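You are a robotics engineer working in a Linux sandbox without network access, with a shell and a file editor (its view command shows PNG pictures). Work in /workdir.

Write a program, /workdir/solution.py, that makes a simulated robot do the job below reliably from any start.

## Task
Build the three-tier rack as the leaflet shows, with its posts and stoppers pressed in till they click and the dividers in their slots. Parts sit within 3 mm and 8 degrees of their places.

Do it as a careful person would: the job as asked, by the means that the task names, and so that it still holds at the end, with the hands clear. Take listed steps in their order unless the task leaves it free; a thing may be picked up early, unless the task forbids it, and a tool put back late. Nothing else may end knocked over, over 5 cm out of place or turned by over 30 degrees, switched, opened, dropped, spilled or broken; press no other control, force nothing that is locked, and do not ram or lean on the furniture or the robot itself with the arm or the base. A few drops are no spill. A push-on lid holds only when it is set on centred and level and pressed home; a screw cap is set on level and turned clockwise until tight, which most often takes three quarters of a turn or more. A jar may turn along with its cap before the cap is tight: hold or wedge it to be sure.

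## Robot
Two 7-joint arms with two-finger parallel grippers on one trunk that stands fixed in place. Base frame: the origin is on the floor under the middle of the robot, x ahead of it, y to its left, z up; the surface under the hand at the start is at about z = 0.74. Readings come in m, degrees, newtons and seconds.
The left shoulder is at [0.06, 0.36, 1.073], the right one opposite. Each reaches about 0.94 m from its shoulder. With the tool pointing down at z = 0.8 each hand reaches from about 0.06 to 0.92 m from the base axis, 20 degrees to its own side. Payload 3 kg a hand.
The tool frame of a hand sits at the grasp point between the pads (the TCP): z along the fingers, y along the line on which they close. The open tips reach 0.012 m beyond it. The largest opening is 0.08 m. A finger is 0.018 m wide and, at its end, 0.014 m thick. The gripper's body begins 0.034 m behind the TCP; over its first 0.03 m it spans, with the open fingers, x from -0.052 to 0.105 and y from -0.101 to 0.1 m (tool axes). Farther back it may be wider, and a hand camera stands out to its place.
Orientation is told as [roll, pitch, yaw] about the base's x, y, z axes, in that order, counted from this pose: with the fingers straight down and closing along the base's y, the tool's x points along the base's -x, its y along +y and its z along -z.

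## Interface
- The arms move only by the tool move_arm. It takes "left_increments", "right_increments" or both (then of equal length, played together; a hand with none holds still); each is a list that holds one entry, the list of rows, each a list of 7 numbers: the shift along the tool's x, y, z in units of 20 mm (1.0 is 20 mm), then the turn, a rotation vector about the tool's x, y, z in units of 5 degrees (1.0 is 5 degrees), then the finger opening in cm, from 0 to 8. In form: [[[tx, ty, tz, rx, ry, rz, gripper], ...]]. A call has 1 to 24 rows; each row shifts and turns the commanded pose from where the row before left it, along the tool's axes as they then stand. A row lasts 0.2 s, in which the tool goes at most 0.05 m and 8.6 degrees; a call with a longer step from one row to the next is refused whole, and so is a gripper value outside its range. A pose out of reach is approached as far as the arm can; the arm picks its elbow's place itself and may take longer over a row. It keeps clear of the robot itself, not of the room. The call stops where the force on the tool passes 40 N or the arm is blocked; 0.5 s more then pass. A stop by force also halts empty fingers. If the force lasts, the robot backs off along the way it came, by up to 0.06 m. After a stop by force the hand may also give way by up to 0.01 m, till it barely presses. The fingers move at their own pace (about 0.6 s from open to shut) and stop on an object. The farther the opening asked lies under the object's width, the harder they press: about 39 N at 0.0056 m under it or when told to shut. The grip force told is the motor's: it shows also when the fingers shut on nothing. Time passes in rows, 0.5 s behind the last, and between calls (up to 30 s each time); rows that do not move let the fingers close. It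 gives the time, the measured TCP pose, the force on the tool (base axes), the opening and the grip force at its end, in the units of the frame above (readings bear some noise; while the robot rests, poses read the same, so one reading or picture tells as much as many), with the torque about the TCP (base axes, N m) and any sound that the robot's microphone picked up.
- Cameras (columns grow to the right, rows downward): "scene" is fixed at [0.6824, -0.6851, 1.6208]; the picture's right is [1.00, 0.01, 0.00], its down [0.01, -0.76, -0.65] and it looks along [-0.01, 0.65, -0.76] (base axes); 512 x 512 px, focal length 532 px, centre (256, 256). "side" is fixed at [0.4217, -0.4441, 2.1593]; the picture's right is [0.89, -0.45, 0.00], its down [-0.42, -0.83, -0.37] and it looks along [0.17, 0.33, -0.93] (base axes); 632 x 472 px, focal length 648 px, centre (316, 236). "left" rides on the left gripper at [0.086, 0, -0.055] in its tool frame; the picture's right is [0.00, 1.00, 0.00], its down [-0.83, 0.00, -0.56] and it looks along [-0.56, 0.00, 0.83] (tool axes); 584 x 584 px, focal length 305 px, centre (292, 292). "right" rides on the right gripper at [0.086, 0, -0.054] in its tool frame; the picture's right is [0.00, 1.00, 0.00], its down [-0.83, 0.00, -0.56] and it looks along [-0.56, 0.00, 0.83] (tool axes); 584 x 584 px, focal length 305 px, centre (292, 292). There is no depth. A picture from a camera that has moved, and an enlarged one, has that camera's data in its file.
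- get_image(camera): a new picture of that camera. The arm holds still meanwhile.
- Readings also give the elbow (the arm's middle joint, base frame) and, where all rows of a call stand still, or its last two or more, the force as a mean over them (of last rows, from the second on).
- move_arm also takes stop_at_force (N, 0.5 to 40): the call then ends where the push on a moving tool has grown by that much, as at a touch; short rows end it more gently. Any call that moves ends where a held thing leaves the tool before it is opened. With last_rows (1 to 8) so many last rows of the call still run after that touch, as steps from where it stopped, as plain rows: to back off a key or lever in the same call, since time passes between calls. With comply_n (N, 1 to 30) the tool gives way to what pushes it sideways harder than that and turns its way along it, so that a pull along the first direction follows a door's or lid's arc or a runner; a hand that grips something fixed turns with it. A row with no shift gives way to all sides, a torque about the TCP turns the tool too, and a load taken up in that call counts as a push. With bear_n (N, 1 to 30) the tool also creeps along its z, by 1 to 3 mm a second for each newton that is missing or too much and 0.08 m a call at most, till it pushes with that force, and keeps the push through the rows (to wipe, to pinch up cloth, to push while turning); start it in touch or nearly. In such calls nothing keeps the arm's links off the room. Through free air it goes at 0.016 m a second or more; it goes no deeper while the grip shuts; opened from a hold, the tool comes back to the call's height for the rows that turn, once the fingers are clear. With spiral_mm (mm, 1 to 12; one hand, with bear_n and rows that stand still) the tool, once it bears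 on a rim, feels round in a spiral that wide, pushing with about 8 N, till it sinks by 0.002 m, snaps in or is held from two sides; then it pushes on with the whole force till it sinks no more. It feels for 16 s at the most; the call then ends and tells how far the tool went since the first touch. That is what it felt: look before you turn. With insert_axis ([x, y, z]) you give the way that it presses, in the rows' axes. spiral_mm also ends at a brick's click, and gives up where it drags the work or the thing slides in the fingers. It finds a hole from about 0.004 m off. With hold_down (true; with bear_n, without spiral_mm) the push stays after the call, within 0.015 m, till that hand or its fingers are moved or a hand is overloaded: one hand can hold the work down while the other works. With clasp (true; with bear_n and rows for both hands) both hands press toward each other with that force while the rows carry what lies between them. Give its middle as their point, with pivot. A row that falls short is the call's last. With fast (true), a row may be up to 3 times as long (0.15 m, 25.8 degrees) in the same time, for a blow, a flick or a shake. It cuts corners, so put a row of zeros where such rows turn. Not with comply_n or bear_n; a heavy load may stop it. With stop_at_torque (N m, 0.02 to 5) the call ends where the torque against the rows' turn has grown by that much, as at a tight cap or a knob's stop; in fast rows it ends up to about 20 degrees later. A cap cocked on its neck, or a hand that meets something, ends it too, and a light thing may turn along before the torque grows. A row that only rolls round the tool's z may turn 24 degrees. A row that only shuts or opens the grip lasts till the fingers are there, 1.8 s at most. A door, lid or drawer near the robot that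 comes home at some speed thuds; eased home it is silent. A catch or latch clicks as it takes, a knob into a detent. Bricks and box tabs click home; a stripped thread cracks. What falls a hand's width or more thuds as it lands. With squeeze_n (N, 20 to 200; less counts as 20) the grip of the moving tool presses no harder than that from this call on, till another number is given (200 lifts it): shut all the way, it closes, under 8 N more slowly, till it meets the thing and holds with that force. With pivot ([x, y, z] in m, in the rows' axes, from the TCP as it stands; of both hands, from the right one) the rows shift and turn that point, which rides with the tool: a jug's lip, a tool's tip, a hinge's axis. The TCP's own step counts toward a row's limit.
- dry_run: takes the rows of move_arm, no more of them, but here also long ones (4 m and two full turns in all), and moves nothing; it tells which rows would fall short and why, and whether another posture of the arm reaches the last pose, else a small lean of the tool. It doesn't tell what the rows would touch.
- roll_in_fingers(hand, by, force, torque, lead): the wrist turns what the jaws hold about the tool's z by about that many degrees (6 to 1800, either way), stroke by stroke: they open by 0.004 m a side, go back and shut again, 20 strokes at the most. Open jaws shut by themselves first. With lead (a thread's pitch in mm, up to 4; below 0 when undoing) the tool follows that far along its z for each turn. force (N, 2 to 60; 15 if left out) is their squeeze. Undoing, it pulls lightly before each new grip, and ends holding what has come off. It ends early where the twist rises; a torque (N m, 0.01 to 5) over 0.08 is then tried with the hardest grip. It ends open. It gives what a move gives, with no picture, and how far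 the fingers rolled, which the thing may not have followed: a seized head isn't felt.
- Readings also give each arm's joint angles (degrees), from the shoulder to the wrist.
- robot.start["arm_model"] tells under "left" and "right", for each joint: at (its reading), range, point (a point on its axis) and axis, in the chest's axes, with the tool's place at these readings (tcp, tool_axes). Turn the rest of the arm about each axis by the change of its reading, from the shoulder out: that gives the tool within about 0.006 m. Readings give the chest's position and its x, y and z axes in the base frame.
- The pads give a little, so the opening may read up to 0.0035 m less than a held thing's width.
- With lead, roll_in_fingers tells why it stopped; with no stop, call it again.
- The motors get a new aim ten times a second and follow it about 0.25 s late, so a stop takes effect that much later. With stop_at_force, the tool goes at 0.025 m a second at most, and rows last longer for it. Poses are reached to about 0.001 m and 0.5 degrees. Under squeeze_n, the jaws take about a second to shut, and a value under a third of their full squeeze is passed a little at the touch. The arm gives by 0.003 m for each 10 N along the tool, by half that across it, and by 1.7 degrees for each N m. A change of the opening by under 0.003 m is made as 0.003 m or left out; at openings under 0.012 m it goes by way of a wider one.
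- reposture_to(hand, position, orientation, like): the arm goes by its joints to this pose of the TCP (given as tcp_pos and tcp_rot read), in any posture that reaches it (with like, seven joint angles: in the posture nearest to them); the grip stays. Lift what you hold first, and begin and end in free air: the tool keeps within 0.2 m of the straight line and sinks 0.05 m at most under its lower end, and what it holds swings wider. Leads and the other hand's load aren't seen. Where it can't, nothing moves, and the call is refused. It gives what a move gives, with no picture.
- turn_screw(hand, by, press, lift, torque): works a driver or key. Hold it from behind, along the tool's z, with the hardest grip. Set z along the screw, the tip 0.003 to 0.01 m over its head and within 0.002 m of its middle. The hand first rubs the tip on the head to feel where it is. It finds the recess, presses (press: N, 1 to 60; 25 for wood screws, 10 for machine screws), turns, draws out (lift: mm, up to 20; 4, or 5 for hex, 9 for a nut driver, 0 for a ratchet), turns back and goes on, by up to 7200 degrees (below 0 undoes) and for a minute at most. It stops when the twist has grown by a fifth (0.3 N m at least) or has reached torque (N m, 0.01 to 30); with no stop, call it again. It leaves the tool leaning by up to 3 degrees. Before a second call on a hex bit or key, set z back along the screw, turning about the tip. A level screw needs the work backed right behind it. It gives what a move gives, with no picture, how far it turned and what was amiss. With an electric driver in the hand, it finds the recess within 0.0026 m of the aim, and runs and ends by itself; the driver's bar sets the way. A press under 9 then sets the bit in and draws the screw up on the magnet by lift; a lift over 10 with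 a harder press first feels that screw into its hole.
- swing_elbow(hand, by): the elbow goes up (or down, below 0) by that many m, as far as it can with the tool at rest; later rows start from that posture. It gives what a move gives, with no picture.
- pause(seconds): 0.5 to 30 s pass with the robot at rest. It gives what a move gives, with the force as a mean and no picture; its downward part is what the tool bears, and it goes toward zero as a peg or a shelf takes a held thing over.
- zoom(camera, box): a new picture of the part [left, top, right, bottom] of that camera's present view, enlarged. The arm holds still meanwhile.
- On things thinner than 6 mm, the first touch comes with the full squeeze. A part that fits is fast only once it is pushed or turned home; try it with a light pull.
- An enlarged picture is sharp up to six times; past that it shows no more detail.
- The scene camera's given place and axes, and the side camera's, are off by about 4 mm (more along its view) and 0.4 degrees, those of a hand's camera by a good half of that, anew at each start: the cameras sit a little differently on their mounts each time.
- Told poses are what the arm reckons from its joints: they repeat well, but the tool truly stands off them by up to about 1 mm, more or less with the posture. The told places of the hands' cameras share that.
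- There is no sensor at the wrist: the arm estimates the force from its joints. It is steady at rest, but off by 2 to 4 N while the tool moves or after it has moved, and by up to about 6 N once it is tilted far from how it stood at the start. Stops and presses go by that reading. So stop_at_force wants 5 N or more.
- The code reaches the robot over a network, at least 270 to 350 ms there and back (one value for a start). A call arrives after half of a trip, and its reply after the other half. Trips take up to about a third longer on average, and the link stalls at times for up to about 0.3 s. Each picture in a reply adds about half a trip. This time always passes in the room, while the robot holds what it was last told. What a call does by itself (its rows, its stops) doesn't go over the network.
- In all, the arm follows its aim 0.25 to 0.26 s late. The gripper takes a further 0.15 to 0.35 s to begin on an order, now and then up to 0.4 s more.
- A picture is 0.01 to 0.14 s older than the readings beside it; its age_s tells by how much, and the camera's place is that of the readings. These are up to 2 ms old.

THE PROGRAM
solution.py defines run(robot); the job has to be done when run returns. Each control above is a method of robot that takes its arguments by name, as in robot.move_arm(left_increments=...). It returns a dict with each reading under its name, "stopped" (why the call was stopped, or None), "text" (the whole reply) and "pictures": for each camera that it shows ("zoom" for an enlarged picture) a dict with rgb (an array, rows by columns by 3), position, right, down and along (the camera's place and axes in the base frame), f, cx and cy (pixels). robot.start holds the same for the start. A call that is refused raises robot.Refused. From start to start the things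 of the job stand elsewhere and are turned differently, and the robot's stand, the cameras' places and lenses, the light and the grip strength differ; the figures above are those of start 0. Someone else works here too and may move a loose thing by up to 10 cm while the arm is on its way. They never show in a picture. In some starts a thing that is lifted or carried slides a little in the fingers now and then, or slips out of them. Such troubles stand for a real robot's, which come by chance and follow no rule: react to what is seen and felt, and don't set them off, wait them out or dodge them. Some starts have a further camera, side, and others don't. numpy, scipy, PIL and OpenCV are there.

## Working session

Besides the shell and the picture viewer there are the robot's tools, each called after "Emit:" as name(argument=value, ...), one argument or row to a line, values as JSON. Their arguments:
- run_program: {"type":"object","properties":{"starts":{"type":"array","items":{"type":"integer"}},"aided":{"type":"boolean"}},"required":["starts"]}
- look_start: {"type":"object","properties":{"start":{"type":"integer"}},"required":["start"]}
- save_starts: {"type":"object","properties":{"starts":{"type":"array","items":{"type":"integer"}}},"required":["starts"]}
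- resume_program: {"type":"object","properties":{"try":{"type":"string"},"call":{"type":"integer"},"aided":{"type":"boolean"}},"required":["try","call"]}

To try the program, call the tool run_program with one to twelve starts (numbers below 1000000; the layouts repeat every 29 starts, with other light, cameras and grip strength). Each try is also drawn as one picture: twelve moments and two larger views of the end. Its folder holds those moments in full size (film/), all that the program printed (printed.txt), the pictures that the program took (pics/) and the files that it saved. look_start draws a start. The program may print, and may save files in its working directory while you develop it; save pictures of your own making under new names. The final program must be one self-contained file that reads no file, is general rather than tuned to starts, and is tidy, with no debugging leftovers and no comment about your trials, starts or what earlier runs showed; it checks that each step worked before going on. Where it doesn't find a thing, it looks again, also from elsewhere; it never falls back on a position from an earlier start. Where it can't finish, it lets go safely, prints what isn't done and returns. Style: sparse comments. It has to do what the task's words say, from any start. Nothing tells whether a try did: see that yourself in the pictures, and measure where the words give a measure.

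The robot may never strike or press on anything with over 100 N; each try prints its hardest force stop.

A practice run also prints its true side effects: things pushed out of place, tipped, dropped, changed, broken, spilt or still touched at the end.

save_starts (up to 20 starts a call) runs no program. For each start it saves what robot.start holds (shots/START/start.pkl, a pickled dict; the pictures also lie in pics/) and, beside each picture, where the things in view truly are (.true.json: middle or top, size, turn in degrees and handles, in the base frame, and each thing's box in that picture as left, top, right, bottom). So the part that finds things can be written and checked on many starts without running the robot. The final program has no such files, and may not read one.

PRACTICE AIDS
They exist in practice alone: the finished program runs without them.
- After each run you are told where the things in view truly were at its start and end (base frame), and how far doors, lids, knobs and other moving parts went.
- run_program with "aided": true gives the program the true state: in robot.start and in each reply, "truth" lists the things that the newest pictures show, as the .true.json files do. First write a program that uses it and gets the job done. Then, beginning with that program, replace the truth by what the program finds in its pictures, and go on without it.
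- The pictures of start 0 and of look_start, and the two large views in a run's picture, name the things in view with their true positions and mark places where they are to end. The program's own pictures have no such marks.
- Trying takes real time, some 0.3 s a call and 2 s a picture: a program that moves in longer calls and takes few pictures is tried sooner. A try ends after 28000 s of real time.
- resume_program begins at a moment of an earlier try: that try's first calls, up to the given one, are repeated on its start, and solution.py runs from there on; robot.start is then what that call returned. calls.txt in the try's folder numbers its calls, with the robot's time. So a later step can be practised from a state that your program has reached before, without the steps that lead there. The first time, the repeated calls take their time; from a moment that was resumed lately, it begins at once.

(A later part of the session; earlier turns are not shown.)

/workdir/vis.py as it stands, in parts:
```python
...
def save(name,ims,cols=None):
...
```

Emit:
run_program(
  starts=[303,304,305,306,307,308,309,310,311,312,313,314],
)

```text
start 303: the program ran to its end; ended at 1174 s after 557 calls; force stops 0; side effects: none; picture: runs/057_start303/film.png
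truly, at the start (base frame, m): lavender rack tray middle [0.805, -0.124, 0.769], turned -92.0 degrees; pink rack tray middle [0.788, 0.148, 0.769], turned -89.0 degrees; teal rack tray middle [0.801, -0.382, 0.769], turned -89.0 degrees; yellow divider middle [0.637, -0.309, 0.769], turned -89.0 degrees; yellow divider middle [0.638, -0.361, 0.769], turned -89.0 degrees; yellow divider middle [0.638, -0.413, 0.769], turned -89.0 degrees; yellow divider middle [0.639, -0.464, 0.769], turned -89.0 degrees; white rack post middle [0.594, 0.236, 0.796], turned -179.0 degrees; white rack post middle [0.595, 0.184, 0.796], turned -179.0 degrees; white rack post middle [0.595, 0.132, 0.796], turned -179.0 degrees; white rack post middle [0.596, 0.08, 0.796], turned -179.0 degrees; white rack post middle [0.649, 0.237, 0.796], turned -179.0 degrees; white rack post middle [0.65, 0.185, 0.796], turned -179.0 degrees; white rack post middle [0.65, 0.133, 0.796], turned -179.0 degrees; white rack post middle [0.651, 0.081, 0.796], turned -179.0 degrees; white corner stopper middle [0.61, 0.041, 0.76], turned -94.0 degrees
truly, at the end (base frame, m): lavender rack tray middle [0.712, -0.111, 0.769], turned -91.0 degrees; pink rack tray middle [0.712, -0.11, 0.874], turned -91.0 degrees; teal rack tray middle [0.713, -0.11, 0.979], turned -91.0 degrees; yellow divider middle [0.712, -0.142, 0.773], turned -91.0 degrees; yellow divider middle [0.712, -0.079, 0.773], turned -91.0 degrees; yellow divider middle [0.713, -0.142, 0.983], turned -91.0 degrees; yellow divider middle [0.714, -0.08, 0.983], turned -91.0 degrees; white rack post middle [0.645, -0.011, 0.821], turned 175.0 degrees; white rack post middle [0.642, -0.208, 0.926], turned 120.0 degrees; white rack post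 middle [0.78, -0.21, 0.926], turned -180.0 degrees; white rack post middle [0.78, -0.211, 0.821], turned 180.0 degrees; white rack post middle [0.783, -0.013, 0.821], turned -166.0 degrees; white rack post middle [0.783, -0.012, 0.926], turned -179.0 degrees; white rack post middle [0.645, -0.01, 0.926], turned 179.0 degrees; white rack post middle [0.642, -0.209, 0.821], turned 177.0 degrees; white corner stopper middle [0.781, -0.21, 1.002], turned -89.0 degrees
Trying again, as the white stopper slipped out.
The rack is built.

start 304: the program ran to its end; ended at 1054 s after 509 calls; force stops 0; side effects: none; picture: runs/057_start304/film.png
truly, at the start (base frame, m): lavender rack tray middle [0.768, -0.006, 0.769], turned -88.0 degrees; pink rack tray middle [0.802, 0.255, 0.769], turned 99.0 degrees; teal rack tray middle [0.788, -0.306, 0.769], turned -91.0 degrees; yellow divider middle [0.627, -0.229, 0.769], turned -91.0 degrees; yellow divider middle [0.626, -0.281, 0.769], turned -91.0 degrees; yellow divider middle [0.625, -0.333, 0.769], turned -91.0 degrees; yellow divider middle [0.624, -0.384, 0.769], turned -91.0 degrees; white rack post middle [0.599, 0.317, 0.796], turned 179.0 degrees; white rack post middle [0.598, 0.265, 0.796], turned 179.0 degrees; white rack post middle [0.597, 0.213, 0.796], turned 179.0 degrees; white rack post middle [0.596, 0.161, 0.796], turned 179.0 degrees; white rack post middle [0.654, 0.316, 0.796], turned 179.0 degrees; white rack post middle [0.653, 0.264, 0.796], turned 179.0 degrees; white rack post middle [0.652, 0.212, 0.796], turned 179.0 degrees; white rack post middle [0.651, 0.16, 0.796], turned 179.0 degrees; white corner stopper middle [0.634, -0.191, 0.76], turned -100.0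 degrees
truly, at the end (base frame, m): lavender rack tray middle [0.769, -0.006, 0.769], turned -88.0 degrees; pink rack tray middle [0.769, -0.006, 0.874], turned 92.0 degrees; teal rack tray middle [0.769, -0.005, 0.979], turned -88.0 degrees; yellow divider middle [0.77, -0.037, 0.773], turned -88.0 degrees; yellow divider middle [0.768, 0.026, 0.773], turned 92.0 degrees; yellow divider middle [0.77, -0.037, 0.983], turned 92.0 degrees; yellow divider middle [0.768, 0.026, 0.983], turned 92.0 degrees; white rack post middle [0.704, -0.107, 0.821], turned -164.0 degrees; white rack post middle [0.696, 0.091, 0.821], turned 178.0 degrees; white rack post middle [0.704, -0.107, 0.926], turned -160.0 degrees; white rack post middle [0.842, -0.102, 0.821], turned -178.0 degrees; white rack post middle [0.834, 0.096, 0.821], turned -152.0 degrees; white rack post middle [0.834, 0.096, 0.926], turned 115.0 degrees; white rack post middle [0.697, 0.091, 0.926], turned -179.0 degrees; white rack post middle [0.842, -0.102, 0.926], turned -164.0 degrees; white corner stopper middle [0.704, -0.107, 1.002], turned -69.0 degrees
Trying again, as the white post has slid down to its pin.
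The rack is built.

start 305: the program ran to its end; ended at 1137 s after 534 calls; force stops 0; side effects: none; picture: runs/057_start305/film.png
truly, at the start (base frame, m): lavender rack tray middle [0.742, -0.075, 0.769], turned -95.0 degrees; pink rack tray middle [0.795, 0.205, 0.769], turned -91.0 degrees; teal rack tray middle [0.798, -0.343, 0.769], turned -91.0 degrees; yellow divider middle [0.637, -0.264, 0.769], turned -91.0 degrees; yellow divider middle [0.636, -0.316, 0.769], turned -91.0 degrees; yellow divider middle [0.635, -0.368, 0.769], turned -91.0 degrees; yellow divider middle [0.634, -0.42, 0.769], turned -91.0 degrees; white rack post middle [0.611, 0.281, 0.796], turned 179.0 degrees; white rack post middle [0.61, 0.229, 0.796], turned 179.0 degrees; white rack post middle [0.609, 0.177, 0.796], turned 179.0 degrees; white rack post middle [0.608, 0.125, 0.796], turned 179.0 degrees; white rack post middle [0.666, 0.28, 0.796], turned 179.0 degrees; white rack post middle [0.665, 0.228, 0.796], turned 179.0 degrees; white rack post middle [0.664, 0.176, 0.796], turned 179.0 degrees; white rack post middle [0.663, 0.124, 0.796], turned 179.0 degrees; white corner stopper middle [0.854, -0.114, 0.76], turned -77.0 degrees
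truly, at the end (base frame, m): lavender rack tray middle [0.742, -0.076, 0.769], turned -95.0 degrees; pink rack tray middle [0.743, -0.076, 0.874], turned -95.0 degrees; teal rack tray middle [0.743, -0.077, 0.979], turned -94.0 degrees; yellow divider middle [0.74, -0.107, 0.773], turned -95.0 degrees; yellow divider middle [0.745, -0.045, 0.773], turned -95.0 degrees; yellow divider middle [0.741, -0.107, 0.983], turned -94.0 degrees; yellow divider middle [0.745, -0.046, 0.983], turned -94.0 degrees; white rack post middle [0.819, 0.017, 0.821], turned 116.0 degrees; white rack post middle [0.682, 0.028, 0.821], turned -169.0 degrees; white rack post middle [0.666, -0.17, 0.926], turned -172.0 degrees; white rack post middle [0.803, -0.18, 0.821], turned 173.0 degrees; white rack post middle [0.666, -0.169, 0.821], turned -172.0 degrees; white rack post middle [0.819, 0.017, 0.926], turned -81.0 degrees; white rack post middle [0.682, 0.028, 0.926], turned 175.0 degrees; white rack post middle [0.803, -0.181, 0.926], turned 174.0 degrees; white corner stopper middle [0.682, 0.027, 1.002], turned 88.0 degrees
Trying again, as the white stopper is not where it was.
The rack is built.

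start 306: the program ran to its end; ended at 1178 s after 559 calls; force stops 0; side effects: none; picture: runs/057_start306/film.png
truly, at the start (base frame, m): lavender rack tray middle [0.747, -0.047, 0.769], turned -89.0 degrees; pink rack tray middle [0.789, 0.228, 0.769], turned 89.0 degrees; teal rack tray middle [0.801, -0.325, 0.769], turned 85.0 degrees; yellow divider middle [0.632, -0.239, 0.769], turned -89.0 degrees; yellow divider middle [0.632, -0.291, 0.769], turned -89.0 degrees; yellow divider middle [0.633, -0.343, 0.769], turned -89.0 degrees; yellow divider middle [0.634, -0.395, 0.769], turned -89.0 degrees; white rack post middle [0.587, 0.306, 0.796], turned -179.0 degrees; white rack post middle [0.588, 0.254, 0.796], turned -179.0 degrees; white rack post middle [0.589, 0.202, 0.796], turned -179.0 degrees; white rack post middle [0.589, 0.15, 0.796], turned -179.0 degrees; white rack post middle [0.642, 0.306, 0.796], turned -179.0 degrees; white rack post middle [0.643, 0.254, 0.796], turned -179.0 degrees; white rack post middle [0.644, 0.202, 0.796], turned -179.0 degrees; white rack post middle [0.644, 0.15, 0.796], turned -179.0 degrees; white corner stopper middle [0.549, 0.038, 0.753], turned 155.0 degrees
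truly, at the end (base frame, m): lavender rack tray middle [0.749, -0.046, 0.769], turned -89.0 degrees; pink rack tray middle [0.749, -0.045, 0.874], turned 91.0 degrees; teal rack tray middle [0.749, -0.044, 0.979], turned 91.0 degrees; yellow divider middle [0.749, -0.076, 0.773], turned -89.0 degrees; yellow divider middle [0.748, -0.015, 0.773], turned -89.0 degrees; yellow divider middle [0.749, -0.075, 0.983], turned -89.0 degrees; yellow divider middle [0.748, -0.013, 0.983], turned 91.0 degrees; white rack post middle [0.682, -0.146, 0.821], turned -161.0 degrees; white rack post middle [0.816, 0.056, 0.926], turned -73.0 degrees; white rack post middle [0.682, -0.145, 0.926], turned -162.0 degrees; white rack post middle [0.82, -0.143, 0.821], turned -178.0 degrees; white rack post middle [0.816, 0.055, 0.821], turned -148.0 degrees; white rack post middle [0.678, 0.052, 0.821], turned -176.0 degrees; white rack post middle [0.678, 0.053, 0.926], turned -179.0 degrees; white rack post middle [0.82, -0.142, 0.926], turned 154.0 degrees; white corner stopper middle [0.816, 0.056, 1.002], turned 118.0 degrees
Trying again, as the white stopper does not lie as it seemed.
Trying again, as the white stopper has turned in the fingers.
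The rack is built.

start 307: the program ran to its end; ended at 1205 s after 551 calls; force stops 0; side effects: none; picture: runs/057_start307/film.png
truly, at the start (base frame, m): lavender rack tray middle [0.703, -0.024, 0.769], turned -92.0 degrees; pink rack tray middle [0.851, 0.275, 0.769], turned 5.0 degrees; teal rack tray middle [0.843, -0.384, 0.769], turned 15.0 degrees; yellow divider middle [0.636, -0.243, 0.769], turned -89.0 degrees; yellow divider middle [0.636, -0.295, 0.769], turned -89.0 degrees; yellow divider middle [0.637, -0.347, 0.769], turned -89.0 degrees; yellow divider middle [0.637, -0.399, 0.769], turned -89.0 degrees; white rack post middle [0.593, 0.302, 0.796], turned -179.0 degrees; white rack post middle [0.594, 0.25, 0.796], turned -179.0 degrees; white rack post middle [0.594, 0.198, 0.796], turned -179.0 degrees; white rack post middle [0.595, 0.146, 0.796], turned -179.0 degrees; white rack post middle [0.648, 0.302, 0.796], turned -179.0 degrees; white rack post middle [0.649, 0.25, 0.796], turned -179.0 degrees; white rack post middle [0.649, 0.198, 0.796], turned -179.0 degrees; white rack post middle [0.65, 0.146, 0.796], turned -179.0 degrees; white corner stopper middle [0.859, 0.033, 0.76], turned 75.0 degrees
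truly, at the end (base frame, m): lavender rack tray middle [0.709, 0.0, 0.769], turned -98.0 degrees; pink rack tray middle [0.709, 0.001, 0.874], turned -98.0 degrees; teal rack tray middle [0.709, 0.001, 0.979], turned 82.0 degrees; yellow divider middle [0.705, -0.031, 0.773], turned -98.0 degrees; yellow divider middle [0.713, 0.031, 0.773], turned -98.0 degrees; yellow divider middle [0.705, -0.031, 0.983], turned -98.0 degrees; yellow divider middle [0.713, 0.031, 0.983], turned -98.0 degrees; white rack post middle [0.791, 0.089, 0.821], turned 173.0 degrees; white rack post middle [0.791, 0.089, 0.926], turned -156.0 degrees; white rack post middle [0.628, -0.088, 0.926], turned 176.0 degrees; white rack post middle [0.764, -0.107, 0.926], turned 158.0 degrees; white rack post middle [0.628, -0.089, 0.821], turned 171.0 degrees; white rack post middle [0.654, 0.108, 0.821], turned 174.0 degrees; white rack post middle [0.654, 0.108, 0.926], turned 173.0 degrees; white rack post middle [0.764, -0.107, 0.821], turned 174.0 degrees; white corner stopper middle [0.627, -0.089, 1.002], turned -115.0 degrees
Trying again, as the teal tray is not where it was.
The rack is built.

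start 308: the program ran to its end; ended at 1261 s after 578 calls; force stops 0; side effects: none; picture: runs/057_start308/film.png
truly, at the start (base frame, m): lavender rack tray middle [0.813, -0.052, 0.769], turned 13.0 degrees; pink rack tray middle [0.837, 0.183, 0.769], turned -91.0 degrees; teal rack tray middle [0.837, -0.347, 0.769], turned -91.0 degrees; yellow divider middle [0.675, -0.269, 0.769], turned -91.0 degrees; yellow divider middle [0.674, -0.321, 0.769], turned -91.0 degrees; yellow divider middle [0.673, -0.373, 0.769], turned -91.0 degrees; yellow divider middle [0.673, -0.425, 0.769], turned -91.0 degrees; white rack post middle [0.646, 0.276, 0.796], turned 179.0 degrees; white rack post middle [0.645, 0.224, 0.796], turned 179.0 degrees; white rack post middle [0.644, 0.172, 0.796], turned 179.0 degrees; white rack post middle [0.643, 0.12, 0.796], turned 179.0 degrees; white rack post middle [0.701, 0.275, 0.796], turned 179.0 degrees; white rack post middle [0.7, 0.223, 0.796], turned 179.0 degrees; white rack post middle [0.699, 0.171, 0.796], turned 179.0 degrees; white rack post middle [0.698, 0.119, 0.796], turned 179.0 degrees; white corner stopper middle [0.581, -0.132, 0.75], turned -173.0 degrees
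truly, at the end (base frame, m): lavender rack tray middle [0.754, -0.081, 0.769], turned 89.0 degrees; pink rack tray middle [0.754, -0.081, 0.874], turned -91.0 degrees; teal rack tray middle [0.755, -0.081, 0.979], turned -91.0 degrees; yellow divider middle [0.754, -0.113, 0.773], turned -91.0 degrees; yellow divider middle [0.754, -0.051, 0.773], turned -91.0 degrees; yellow divider middle [0.754, -0.112, 0.983], turned -91.0 degrees; yellow divider middle [0.755, -0.05, 0.983], turned -91.0 degrees; white rack post middle [0.824, 0.017, 0.821], turned 121.0 degrees; white rack post middle [0.686, 0.018, 0.821], turned 178.0 degrees; white rack post middle [0.684, -0.179, 0.926], turned -164.0 degrees; white rack post middle [0.822, -0.181, 0.821], turned 176.0 degrees; white rack post middle [0.684, -0.18, 0.821], turned -64.0 degrees; white rack post middle [0.824, 0.017, 0.926], turned -76.0 degrees; white rack post middle [0.686, 0.019, 0.926], turned 178.0 degrees; white rack post middle [0.822, -0.181, 0.926], turned 179.0 degrees; white corner stopper middle [0.685, -0.179, 1.002], turned -12.0 degrees
Trying again, as the white post has slid down to its pin.
Trying again, as the white post slipped out.
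The rack is built.

start 309: the program ran to its end; ended at 1109 s after 499 calls; force stops 0; side effects: none; picture: runs/057_start309/film.png
truly, at the start (base frame, m): lavender rack tray middle [0.74, 0.04, 0.769], turned -120.0 degrees; pink rack tray middle [0.785, 0.326, 0.769], turned 80.0 degrees; teal rack tray middle [0.79, -0.265, 0.769], turned -90.0 degrees; yellow divider middle [0.627, -0.19, 0.769], turned -90.0 degrees; yellow divider middle [0.627, -0.242, 0.769], turned -90.0 degrees; yellow divider middle [0.627, -0.294, 0.769], turned -90.0 degrees; yellow divider middle [0.627, -0.346, 0.769], turned -90.0 degrees; white rack post middle [0.59, 0.355, 0.796], turned 180.0 degrees; white rack post middle [0.59, 0.303, 0.796], turned 180.0 degrees; white rack post middle [0.59, 0.251, 0.796], turned 180.0 degrees; white rack post middle [0.59, 0.199, 0.796], turned 180.0 degrees; white rack post middle [0.645, 0.355, 0.796], turned 180.0 degrees; white rack post middle [0.645, 0.303, 0.796], turned 180.0 degrees; white rack post middle [0.645, 0.251, 0.796], turned 180.0 degrees; white rack post middle [0.645, 0.199, 0.796], turned 180.0 degrees; white corner stopper middle [0.523, -0.097, 0.751], turned 178.0 degrees
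truly, at the end (base frame, m): lavender rack tray middle [0.741, 0.04, 0.769], turned -120.0 degrees; pink rack tray middle [0.742, 0.04, 0.874], turned 60.0 degrees; teal rack tray middle [0.742, 0.041, 0.979], turned -120.0 degrees; yellow divider middle [0.756, 0.067, 0.773], turned -120.0 degrees; yellow divider middle [0.726, 0.013, 0.773], turned -120.0 degrees; yellow divider middle [0.758, 0.068, 0.983], turned 59.0 degrees; yellow divider middle [0.727, 0.014, 0.983], turned 59.0 degrees; white rack post middle [0.851, 0.09, 0.821], turned -153.0 degrees; white rack post middle [0.632, -0.011, 0.821], turned -180.0 degrees; white rack post middle [0.751, -0.08, 0.926], turned -149.0 degrees; white rack post middle [0.632, -0.01, 0.926], turned 179.0 degrees; white rack post middle [0.751, -0.081, 0.821], turned -167.0 degrees; white rack post middle [0.732, 0.16, 0.821], turned 177.0 degrees; white rack post middle [0.851, 0.091, 0.926], turned -120.0 degrees; white rack post middle [0.732, 0.16, 0.926], turned 179.0 degrees; white corner stopper middle [0.851, 0.091, 1.002], turned -94.0 degrees
The rack is built.

start 310: the program ran to its end; ended at 1313 s after 597 calls; force stops 0; side effects: none; picture: runs/057_start310/film.png
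truly, at the start (base frame, m): lavender rack tray middle [0.803, 0.065, 0.769], turned -89.0 degrees; pink rack tray middle [0.898, 0.376, 0.769], turned 178.0 degrees; teal rack tray middle [0.854, -0.199, 0.769], turned -89.0 degrees; yellow divider middle [0.689, -0.127, 0.769], turned -89.0 degrees; yellow divider middle [0.69, -0.179, 0.769], turned -89.0 degrees; yellow divider middle [0.692, -0.231, 0.769], turned -89.0 degrees; yellow divider middle [0.693, -0.283, 0.769], turned -89.0 degrees; white rack post middle [0.641, 0.417, 0.796], turned -179.0 degrees; white rack post middle [0.642, 0.365, 0.796], turned -179.0 degrees; white rack post middle [0.643, 0.313, 0.796], turned -179.0 degrees; white rack post middle [0.644, 0.261, 0.796], turned -179.0 degrees; white rack post middle [0.696, 0.418, 0.796], turned -179.0 degrees; white rack post middle [0.697, 0.366, 0.796], turned -179.0 degrees; white rack post middle [0.698, 0.314, 0.796], turned -179.0 degrees; white rack post middle [0.699, 0.262, 0.796], turned -179.0 degrees; white corner stopper middle [0.649, 0.215, 0.76], turned -105.0 degrees
truly, at the end (base frame, m): lavender rack tray middle [0.804, 0.065, 0.769], turned -90.0 degrees; pink rack tray middle [0.805, 0.065, 0.874], turned 90.0 degrees; teal rack tray middle [0.805, 0.065, 0.979], turned -90.0 degrees; yellow divider middle [0.804, 0.034, 0.773], turned -90.0 degrees; yellow divider middle [0.804, 0.096, 0.773], turned -90.0 degrees; yellow divider middle [0.805, 0.035, 0.983], turned 90.0 degrees; yellow divider middle [0.805, 0.097, 0.983], turned 90.0 degrees; white rack post middle [0.873, 0.164, 0.821], turned 109.0 degrees; white rack post middle [0.735, 0.164, 0.821], turned 177.0 degrees; white rack post middle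 [0.874, 0.164, 0.926], turned -149.0 degrees; white rack post middle [0.873, -0.034, 0.821], turned 151.0 degrees; white rack post middle [0.735, -0.034, 0.821], turned -176.0 degrees; white rack post middle [0.874, -0.034, 0.926], turned -165.0 degrees; white rack post middle [0.736, -0.034, 0.926], turned -178.0 degrees; white rack post middle [0.736, 0.164, 0.926], turned -176.0 degrees; white corner stopper middle [0.736, -0.034, 1.002], turned -124.0 degrees
Trying again, as the lavender tray is not where it was.
Trying again, as the white stopper slipped out.
The rack is built.

start 311: the program ran to its end; ended at 1326 s after 622 calls; force stops 0; side effects: none; picture: runs/057_start311/film.png
truly, at the start (base frame, m): lavender rack tray middle [0.876, -0.106, 0.769], turned 170.0 degrees; pink rack tray middle [0.883, 0.215, 0.769], turned -90.0 degrees; teal rack tray middle [0.928, -0.371, 0.769], turned -175.0 degrees; yellow divider middle [0.727, -0.24, 0.769], turned -90.0 degrees; yellow divider middle [0.727, -0.292, 0.769], turned -90.0 degrees; yellow divider middle [0.727, -0.344, 0.769], turned -90.0 degrees; yellow divider middle [0.727, -0.396, 0.769], turned -90.0 degrees; white rack post middle [0.69, 0.305, 0.796], turned 180.0 degrees; white rack post middle [0.69, 0.253, 0.796], turned 180.0 degrees; white rack post middle [0.69, 0.201, 0.796], turned 180.0 degrees; white rack post middle [0.69, 0.149, 0.796], turned 180.0 degrees; white rack post middle [0.745, 0.305, 0.796], turned 180.0 degrees; white rack post middle [0.745, 0.253, 0.796], turned 180.0 degrees; white rack post middle [0.745, 0.201, 0.796], turned 180.0 degrees; white rack post middle [0.745, 0.149, 0.796], turned 180.0 degrees; white corner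 stopper middle [0.735, 0.115, 0.76], turned -6.0 degrees
truly, at the end (base frame, m): lavender rack tray middle [0.804, -0.03, 0.769], turned -90.0 degrees; pink rack tray middle [0.804, -0.031, 0.874], turned -90.0 degrees; teal rack tray middle [0.804, -0.032, 0.979], turned -90.0 degrees; yellow divider middle [0.804, -0.062, 0.773], turned -90.0 degrees; yellow divider middle [0.805, 0.001, 0.773], turned -90.0 degrees; yellow divider middle [0.805, -0.063, 0.983], turned -90.0 degrees; yellow divider middle [0.804, -0.001, 0.983], turned 90.0 degrees; white rack post middle [0.874, 0.068, 0.821], turned -137.0 degrees; white rack post middle [0.736, 0.069, 0.821], turned -179.0 degrees; white rack post middle [0.873, -0.13, 0.926], turned 178.0 degrees; white rack post middle [0.873, -0.13, 0.821], turned 133.0 degrees; white rack post middle [0.735, -0.129, 0.821], turned 179.0 degrees; white rack post middle [0.874, 0.068, 0.926], turned -165.0 degrees; white rack post middle [0.735, -0.13, 0.926], turned -167.0 degrees; white rack post middle [0.736, 0.068, 0.926], turned 178.0 degrees; white corner stopper middle [0.736, 0.067, 1.002], turned 105.0 degrees
Trying again, as the white stopper is not where it was.
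The rack is built.

start 312: the program ran to its end; ended at 1152 s after 559 calls; force stops 0; side effects: none; picture: runs/057_start312/film.png
truly, at the start (base frame, m): lavender rack tray middle [0.745, -0.15, 0.769], turned -90.0 degrees; pink rack tray middle [0.783, 0.115, 0.769], turned -90.0 degrees; teal rack tray middle [0.828, -0.475, 0.769], turned -172.0 degrees; yellow divider middle [0.627, -0.34, 0.769], turned -90.0 degrees; yellow divider middle [0.627, -0.392, 0.769], turned -90.0 degrees; yellow divider middle [0.627, -0.444, 0.769], turned -90.0 degrees; yellow divider middle [0.627, -0.496, 0.769], turned -90.0 degrees; white rack post middle [0.59, 0.205, 0.796], turned 180.0 degrees; white rack post middle [0.59, 0.153, 0.796], turned 180.0 degrees; white rack post middle [0.59, 0.101, 0.796], turned 180.0 degrees; white rack post middle [0.59, 0.049, 0.796], turned 180.0 degrees; white rack post middle [0.645, 0.205, 0.796], turned 180.0 degrees; white rack post middle [0.645, 0.153, 0.796], turned 180.0 degrees; white rack post middle [0.645, 0.101, 0.796], turned 180.0 degrees; white rack post middle [0.645, 0.049, 0.796], turned 180.0 degrees; white corner stopper middle [0.894, -0.142, 0.75], turned -30.0 degrees
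truly, at the end (base frame, m): lavender rack tray middle [0.744, -0.152, 0.769], turned -91.0 degrees; pink rack tray middle [0.743, -0.152, 0.874], turned -91.0 degrees; teal rack tray middle [0.743, -0.151, 0.979], turned -91.0 degrees; yellow divider middle [0.743, -0.183, 0.773], turned -91.0 degrees; yellow divider middle [0.744, -0.12, 0.773], turned -91.0 degrees; yellow divider middle [0.742, -0.182, 0.983], turned -91.0 degrees; yellow divider middle [0.744, -0.12, 0.983], turned -91.0 degrees; white rack post middle [0.814, -0.054, 0.926], turned 119.0 degrees; white rack post middle [0.672, -0.249, 0.926], turned -179.0 degrees; white rack post middle [0.81, -0.252, 0.926], turned 179.0 degrees; white rack post middle [0.811, -0.252, 0.821], turned 180.0 degrees; white rack post middle [0.677, -0.052, 0.821], turned -180.0 degrees; white rack post middle [0.676, -0.051, 0.926], turned 180.0 degrees; white rack post middle [0.815, -0.054, 0.821], turned 119.0 degrees; white rack post middle [0.673, -0.25, 0.821], turned -180.0 degrees; white corner stopper middle [0.811, -0.251, 1.002], turned 122.0 degrees
Trying again, as the white stopper does not go into its place.
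The rack is built.

start 313: the program ran to its end; ended at 1161 s after 533 calls; force stops 0; side effects: none; picture: runs/057_start313/film.png
truly, at the start (base frame, m): lavender rack tray middle [0.745, -0.05, 0.769], turned -90.0 degrees; pink rack tray middle [0.783, 0.215, 0.769], turned -90.0 degrees; teal rack tray middle [0.79, -0.315, 0.769], turned -90.0 degrees; yellow divider middle [0.627, -0.24, 0.769], turned -90.0 degrees; yellow divider middle [0.627, -0.292, 0.769], turned -90.0 degrees; yellow divider middle [0.627, -0.344, 0.769], turned -90.0 degrees; yellow divider middle [0.627, -0.396, 0.769], turned -90.0 degrees; white rack post middle [0.59, 0.305, 0.796], turned 180.0 degrees; white rack post middle [0.59, 0.253, 0.796], turned 180.0 degrees; white rack post middle [0.59, 0.201, 0.796], turned 180.0 degrees; white rack post middle [0.59, 0.149, 0.796], turned 180.0 degrees; white rack post middle [0.645, 0.305, 0.796], turned 180.0 degrees; white rack post middle [0.645, 0.253, 0.796], turned 180.0 degrees; white rack post middle [0.645, 0.201, 0.796], turned 180.0 degrees; white rack post middle [0.645, 0.149, 0.796], turned 180.0 degrees; white corner stopper middle [0.562, 0.103, 0.76], turned 8.0 degrees
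truly, at the end (base frame, m): lavender rack tray middle [0.746, -0.05, 0.769], turned -90.0 degrees; pink rack tray middle [0.746, -0.05, 0.874], turned -90.0 degrees; teal rack tray middle [0.746, -0.051, 0.979], turned -89.0 degrees; yellow divider middle [0.745, -0.081, 0.773], turned -89.0 degrees; yellow divider middle [0.745, -0.019, 0.773], turned -89.0 degrees; yellow divider middle [0.746, -0.082, 0.983], turned -89.0 degrees; yellow divider middle [0.745, -0.02, 0.983], turned -89.0 degrees; white rack post middle [0.677, -0.149, 0.821], turned -161.0 degrees; white rack post middle [0.676, 0.049, 0.821], turned 180.0 degrees; white rack post middle [0.677, -0.15, 0.926], turned -162.0 degrees; white rack post middle [0.815, -0.148, 0.821], turned 178.0 degrees; white rack post middle [0.814, 0.05, 0.821], turned -151.0 degrees; white rack post middle [0.814, 0.049, 0.926], turned -75.0 degrees; white rack post middle [0.676, 0.048, 0.926], turned 180.0 degrees; white rack post middle [0.815, -0.149, 0.926], turned 152.0 degrees; white corner stopper middle [0.815, -0.149, 1.002], turned -87.0 degrees
Trying again, as the white stopper does not lie as it seemed.
The rack is built.

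start 314: the program ran to its end; ended at 1080 s after 513 calls; force stops 0; side effects: none; picture: runs/057_start314/film.png
truly, at the start (base frame, m): lavender rack tray middle [0.732, -0.048, 0.769], turned -88.0 degrees; pink rack tray middle [0.795, 0.267, 0.769], turned 177.0 degrees; teal rack tray middle [0.785, -0.311, 0.769], turned -88.0 degrees; yellow divider middle [0.62, -0.241, 0.769], turned -88.0 degrees; yellow divider middle [0.621, -0.293, 0.769], turned -88.0 degrees; yellow divider middle [0.623, -0.345, 0.769], turned -88.0 degrees; yellow divider middle [0.624, -0.397, 0.769], turned -88.0 degrees; white rack post middle [0.567, 0.303, 0.796], turned -178.0 degrees; white rack post middle [0.569, 0.251, 0.796], turned -178.0 degrees; white rack post middle [0.57, 0.199, 0.796], turned -178.0 degrees; white rack post middle [0.572, 0.147, 0.796], turned -178.0 degrees; white rack post middle [0.622, 0.304, 0.796], turned -178.0 degrees; white rack post middle [0.624, 0.252, 0.796], turned -178.0 degrees; white rack post middle [0.625, 0.2, 0.796], turned -178.0 degrees; white rack post middle [0.627, 0.148, 0.796], turned -178.0 degrees; white corner stopper middle [0.544, -0.214, 0.76], turned -172.0 degrees
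truly, at the end (base frame, m): lavender rack tray middle [0.734, -0.049, 0.769], turned -88.0 degrees; pink rack tray middle [0.733, -0.049, 0.874], turned 92.0 degrees; teal rack tray middle [0.733, -0.049, 0.979], turned -88.0 degrees; yellow divider middle [0.735, -0.08, 0.773], turned -88.0 degrees; yellow divider middle [0.733, -0.018, 0.773], turned -88.0 degrees; yellow divider middle [0.735, -0.08, 0.983], turned -88.0 degrees; yellow divider middle [0.732, -0.019, 0.983], turned -88.0 degrees; white rack post middle [0.668, -0.15, 0.821], turned -132.0 degrees; white rack post middle [0.661, 0.048, 0.821], turned -176.0 degrees; white rack post middle [0.661, 0.047, 0.926], turned -177.0 degrees; white rack post middle [0.806, -0.145, 0.821], turned -178.0 degrees; white rack post middle [0.799, 0.053, 0.821], turned -163.0 degrees; white rack post middle [0.799, 0.052, 0.926], turned -167.0 degrees; white rack post middle [0.668, -0.151, 0.926], turned -161.0 degrees; white rack post middle [0.806, -0.146, 0.926], turned 171.0 degrees; white corner stopper middle [0.668, -0.151, 1.002], turned -99.0 degrees
The rack is built.
```

```bash
cd /workdir && python3 t_ends.py 057 && cat t_ends.py; for s in 284 289; do echo == $s; head -3 runs/055_start$s/calls.txt; grep -n "" runs/055_start$s/printed.txt | sed -n 1,400p | grep -i -E "trying|slip|not finished" | head; done; cat src/15_dev.py
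```

```text
import sys,glob
from PIL import Image, ImageDraw
ds=sorted(glob.glob(f'/workdir/runs/{sys.argv[1]}_start*'))
W=Image.new('RGB',(1600,400*((len(ds)+3)//4)))
for k,d in enumerate(ds):
    im=Image.open(sorted(glob.glob(d+'/film/*.png'))[-1]).convert('RGB').crop((120,0,520,400)); ImageDraw.Draw(im).text((4,4),d[-3:],fill=(255,255,0))
    W.paste(im,(400*(k%4),400*(k//4)))
W.save('/tmp/ends.png')
== 284
1 1.7 s move_arm
2 2.0 s get_image
3 4.0 s move_arm
1:Trying again, as the white post slipped out.
2:Trying again, as no post can be brought to its place.
3:Trying again, as no post can be brought to its place.
4:Trying again, as no post can be brought to its place.
5:Trying again, as no post can be brought to its place.
6:Trying again, as no post can be brought to its place.
7:Trying again, as no post can be brought to its place.
8:Trying again, as no post can be brought to its place.
9:Trying again, as no post can be brought to its place.
10:Trying again, as no post can be brought to its place.
== 289
1 1.7 s move_arm
2 2.0 s get_image
3 3.9 s move_arm
1:Trying again, as the lavender tray is not where it was.
2:Trying again, as the yellow divider cannot be set down as it is held.
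3:Trying again, as the yellow divider cannot be set down as it is held.
4:Trying again, as the white post has slid down to its pin.
5:Trying again, as no divider can be brought to its place.
6:Trying again, as no divider can be brought to its place.
7:Trying again, as no divider can be brought to its place.
8:Trying again, as no divider can be brought to its place.
9:Trying again, as no divider can be brought to its place.
10:Trying again, as no divider can be brought to its place.
import time as _time  #D
_LOG = {'file': None, 'pic': 0}  #D
np.set_printoptions(precision=4, suppress=True, linewidth=200)  #D
def note(*words):  #D
    if _LOG['file'] is None: _LOG['file'] = open('log.txt', 'w')  #D
    print(*words, file=_LOG['file'], flush=True)  #D
def mm(v): return np.round(np.asarray(v) * 1000, 1).tolist()  #D
def st(s): return '(' + ' '.join(f'{v:.4f}' for v in s[:3]) + ' ' + ' '.join(f'{v:.1f}' for v in s[3:]) + ')'  #D
def note_reply(arm, reply, target, options):  #D
    heard = [l for l in reply['text'].split('\n') if not l.startswith(('left', 'right', 't:', 'chest', 'stopped'))]  #D
    m = stance_of(arm.tool, target[3])  #D
    note(f"      t{reply['t']:.0f} {arm.side[0]}", st(m), 'err', mm(m[:3] - target[:3]), np.round(m[3:] - target[3:], 1).tolist(), 'F', arm.force.tolist(), 'w', arm.width, 'q', np.rint(arm.joints).astype(int).tolist(), options or '', (reply['stopped'] or '')[:110], ' '.join(heard)[:200])  #D
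def note_picture(name, shots, things, scene, faint=False):  #D
    from PIL import Image  #D
    ims = []  #D
    for sh in shots:  #D
        im = np.clip(sh.rgb, 0, 255).astype(np.uint8).copy()  #D
        for t in things:  #D
            px = sh.outline(t, scene, faint and t.colour == 'white')[1]; off = sh.edges(t, scene, 2 * MM, faint)[2]  #D
            for q, o in zip(px, off): cv2.circle(im, tuple(int(round((v - .5) * 8)) for v in q), 7, (0, 255, 0) if np.isfinite(o) else (255, 0, 0), -1, cv2.LINE_AA, 3)  #D
        ims.append(cv2.resize(im, (584, 584)))  #D
    _LOG['pic'] += 1  #D
    Image.fromarray(np.hstack(ims)).save(f"v{_LOG['pic']:03d}_{name}.jpg", quality=88)  #D
    note(f"   picture v{_LOG['pic']:03d}_{name}")  #D
def twist(T): return mm(T[:3, 3]) + np.round(Rotation.from_matrix(T[:3, :3]).as_rotvec(degrees=True), 1).tolist()  #D
def note_bench(b):  #D
    note('bench', {k: len(b.loose(k)) for k in ('tray', 'post', 'divider', 'stopper')}, 'kit', b.kit.pose[:2, 3], 'leaflet', b.leaflet and b.leaflet.pose[:2, 3], 'doubts', len(b.doubts))  #D
    for t in b.loose('tray') + b.loose('stopper'): note('   ', t, t.middle, 'lean', round(lean(t.pose)), 'head', round(heading(t.pose[:3, 0] if t.kind == 'tray' else -t.pose[:3, 2]), 1))  #D
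import pickle as _pk, os as _os, glob as _glob  #D
def dump(name, job, shots=()):  #D
    class P(_pk.Pickler):  #D
        def persistent_id(self, o):  #D
            if o is job.left.robot: return 'robot'  #D
            if isinstance(o, type) or callable(o) and hasattr(o, '__code__'):  #D
                if getattr(o, '__module__', 0) == dump.__module__ and globals().get(o.__name__) is o: return o.__name__  #D
    slim = []  #D
    for s in shots:  #D
        c = Shot.__new__(Shot); c.__dict__.update(s.__dict__); c.maps = {}; c.rgb = np.clip(s.rgb + .5, 0, 255).astype(np.uint8); slim.append(c)  #D
    with open(name + '.pkl', 'wb') as f: P(f).dump((job, slim))  #D
def undump(path, robot=None):  #D
    class U(_pk.Unpickler):  #D
        def persistent_load(self, k): return robot if k == 'robot' else globals()[k]  #D
    job, shots = U(open(path, 'rb')).load()  #D
    for s in shots: s.rgb = s.rgb.astype(np.float32)  #D
    return job, shots  #D
def resumed(robot):  #D
    if robot.start['t'] < 1: return None  #D
    path = min(_glob.glob(RESUME + '/job*.pkl') + _glob.glob(RESUME + '/trouble*.pkl'), key=lambda p: abs(int(p[-8:-4]) - robot.start['t']))  #D
    note('resumed', path, robot.start['t'])  #D
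    job = undump(path, robot)[0]  #D
    for arm in job.arms: arm.read(robot.start)  #D
    if 'trouble' in path: job.recover(False)  #D
    return job  #D
_SP = {'rng': None, 'hold': None, 'left': None, 'count': 0}  #D
def spoil(arm, rows, options):  #D
    if not DROPS or not arm.held or options or arm.other.opening == 0: return  #D
    if _SP['rng'] is None: _SP['rng'] = np.random.default_rng(int(abs(arm.robot.start['right_tcp_pos'][0]) * 1e4) + SEED)  #D
    if _SP['hold'] is not arm.origin:  #D
        _SP['hold'] = arm.origin; r = _SP['rng']  #D
        _SP['left'] = int(r.integers(4, 24)) if r.random() < DROPS.get(arm.held.kind, 0) and _SP['count'] < DROPS['most'] else None  #D
    if _SP['left'] is not None:  #D
        k = _SP['left']; _SP['left'] -= len(rows)  #D
        if k < len(rows):  #D
            _SP['left'] = None; _SP['count'] += 1; note('SPOIL', arm.held); tail = len(rows) - k  #D
            rows[k + 1:] = [r for r in rows[k + 1:k + 4]] + [[0.0] * 7 for _ in range(4)]  #D
            for r in rows[k:k + 4]: r[6] = min(arm.width * 100 + 1.2, 8)  #D
            del rows[24 * (k // 24 + 1):]  #D
DROPS, SEED, RESUME = {}, 0, ''  #D
```

View /tmp/ends.png

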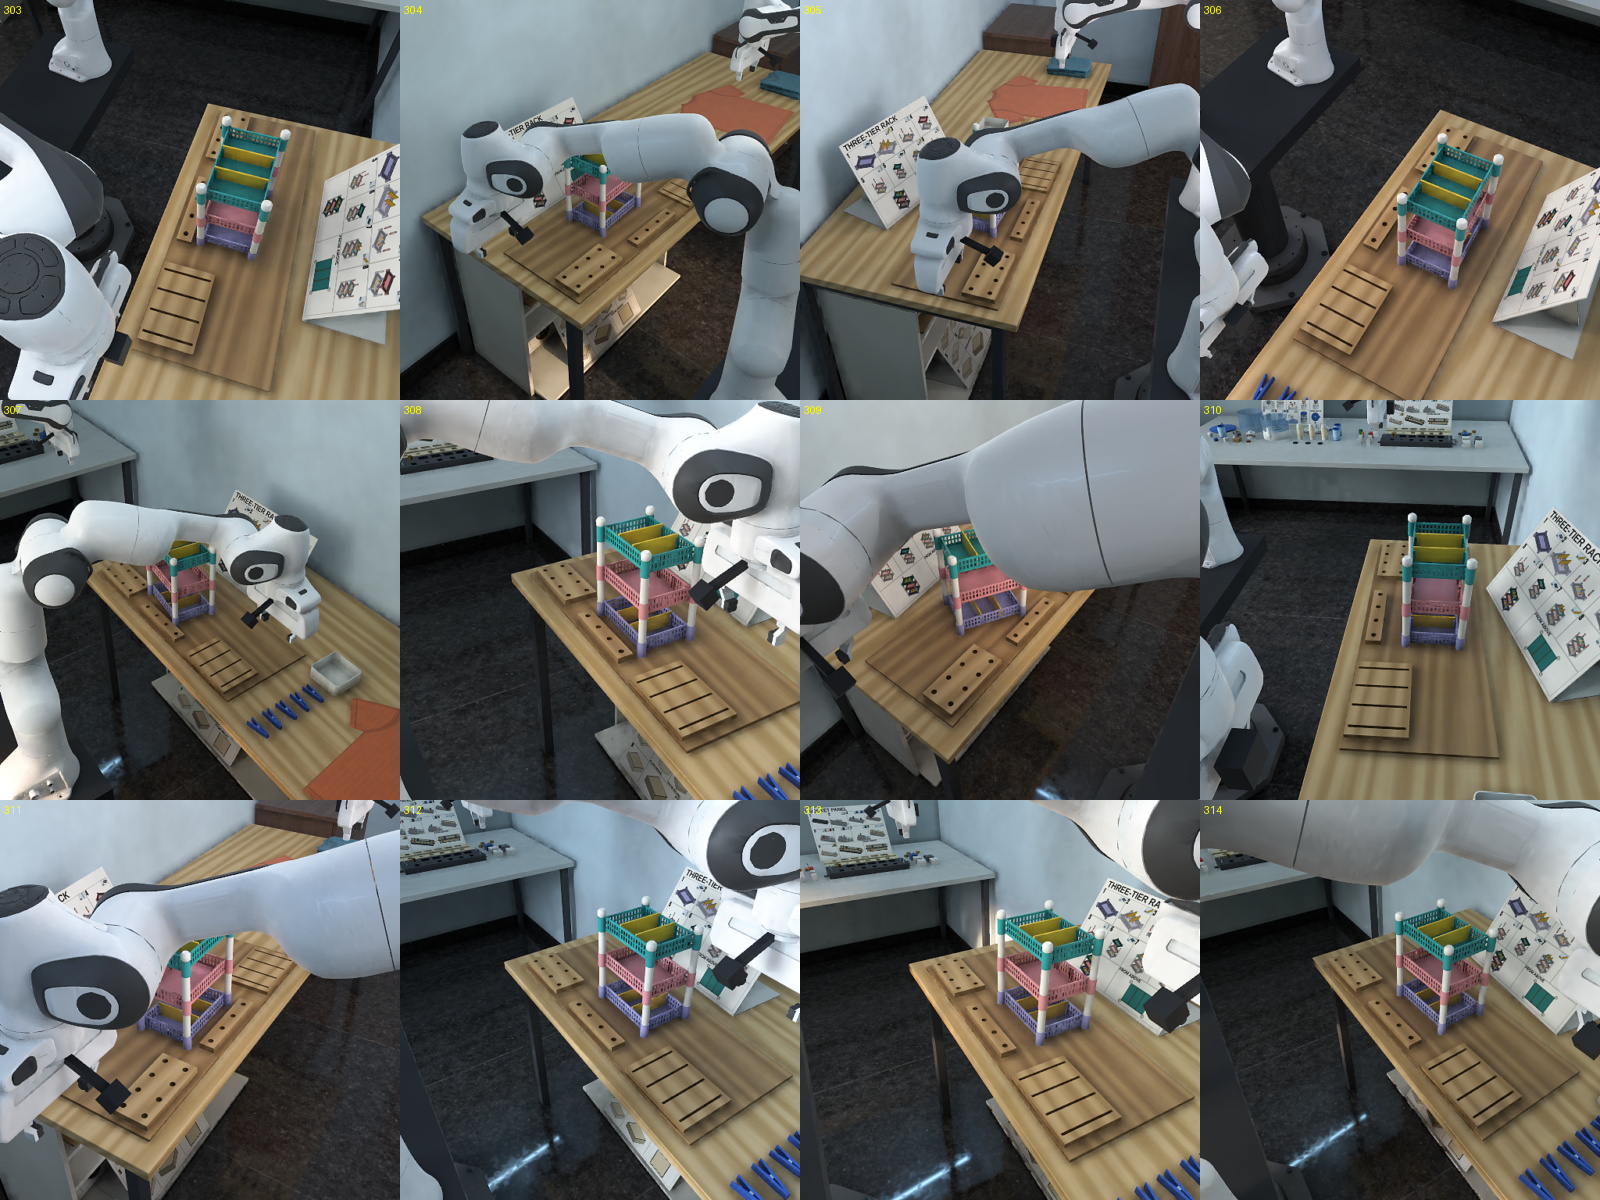

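```bash
cd /workdir && python3 - <<'E'
import glob
from PIL import Image, ImageDraw
ss=[304,305,307,309,311]
W=Image.new('RGB',(400*5,400*3))
for k,s in enumerate(ss):
    ps=sorted(p for p in glob.glob(f'runs/057_start{s}/pics/*') if p.endswith(('.png','.jpg')))
    print(s,len(ps),ps[-3:])
    for j,p in enumerate(ps[-3:]):
        im=Image.open(p).convert('RGB').resize((400,400)); ImageDraw.Draw(im).text((4,4),str(s),fill=(255,255,0)); W.paste(im,(400*k,400*j))
W.save('/tmp/tops.png')
E
for s in 284 289; do echo == $s; ls runs/055_start$s/*.pkl | xargs -n1 basename | tr '\n' ' '; echo; done; awk '$2>295 && $2<325' runs/055_start284/calls.txt; echo; awk '$2>265 && $2<290' runs/055_start289/calls.txt; sed -n '/^def run/,$p' src/*.py | tail -50
```

```text
304 106 ['runs/057_start304/pics/555_left.png', 'runs/057_start304/pics/557_left.png', 'runs/057_start304/pics/559_left.png']
305 108 ['runs/057_start305/pics/577_right.png', 'runs/057_start305/pics/579_right.png', 'runs/057_start305/pics/582_right.png']
307 113 ['runs/057_start307/pics/596_left.png', 'runs/057_start307/pics/598_left.png', 'runs/057_start307/pics/601_left.png']
309 105 ['runs/057_start309/pics/544_left.png', 'runs/057_start309/pics/546_left.png', 'runs/057_start309/pics/549_left.png']
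311 118 ['runs/057_start311/pics/669_right.png', 'runs/057_start311/pics/672_right.png', 'runs/057_start311/pics/674_right.png']
== 284
insp008.pkl insp011.pkl insp031.pkl insp033.pkl insp035.pkl insp037.pkl insp039.pkl insp050.pkl insp052.pkl insp054.pkl job0043.pkl job0206.pkl job0248.pkl job0704.pkl job0752.pkl job0801.pkl job0834.pkl job0873.pkl job1122.pkl job1166.pkl job1209.pkl search014_1.pkl search015_2.pkl search016_3.pkl search017_4.pkl search018_5.pkl search019_6.pkl search020_7.pkl search022_1.pkl search023_2.pkl search024_3.pkl search025_4.pkl search026_5.pkl search027_6.pkl search028_7.pkl search041_1.pkl search042_2.pkl search043_3.pkl search044_4.pkl search045_5.pkl search046_6.pkl search047_7.pkl search054_1.pkl trouble0310.pkl trouble1230.pkl trouble1338.pkl trouble1382.pkl 
== 289
insp008.pkl insp011.pkl insp016.pkl insp017.pkl insp021.pkl insp023.pkl insp025.pkl insp027.pkl insp029.pkl insp033.pkl insp036.pkl insp038.pkl insp040.pkl insp042.pkl insp045.pkl job0036.pkl job0214.pkl job0408.pkl job0500.pkl job0533.pkl job0568.pkl job0610.pkl job0646.pkl job0732.pkl job0779.pkl job0810.pkl job0845.pkl job0887.pkl job0938.pkl search013_1.pkl trouble0277.pkl trouble0749.pkl trouble0938.pkl trouble0976.pkl trouble1012.pkl 
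134 297.4 s move_arm
135 297.7 s get_image
136 299.7 s move_arm
137 300.9 s move_arm
138 302.0 s move_arm
139 304.2 s move_arm
140 305.6 s move_arm
141 307.3 s move_arm
142 310.1 s move_arm
143 311.6 s move_arm
144 313.4 s move_arm
145 315.6 s move_arm
146 317.2 s reposture_to
147 317.5 s get_image
148 321.8 s move_arm
149 323.5 s reposture_to
150 323.8 s get_image

122 265.9 s reposture_to
123 266.2 s get_image
124 270.6 s move_arm
125 272.2 s reposture_to
126 272.6 s get_image
127 277.0 s move_arm
128 277.3 s get_image
129 284.1 s move_arm
130 285.7 s move_arm
131 287.4 s reposture_to
def run(robot):
    #F job = Job(robot)
    job = resumed(robot) or Job(robot)  #D
    try:
        job.build()
        print('The rack is built.')
    except GiveUp as reason:
        steps = ', '.join(f'the {"next tray" if kind == "tray" else kind + "s"} on the {colour} tray'
                          for kind, colour in job.unfinished())
        print(f'The rack is not finished, as {reason}. Not complete: {steps or "the last check"}.')
        note('GIVEUP', reason)  #D
    job.withdraw()
```

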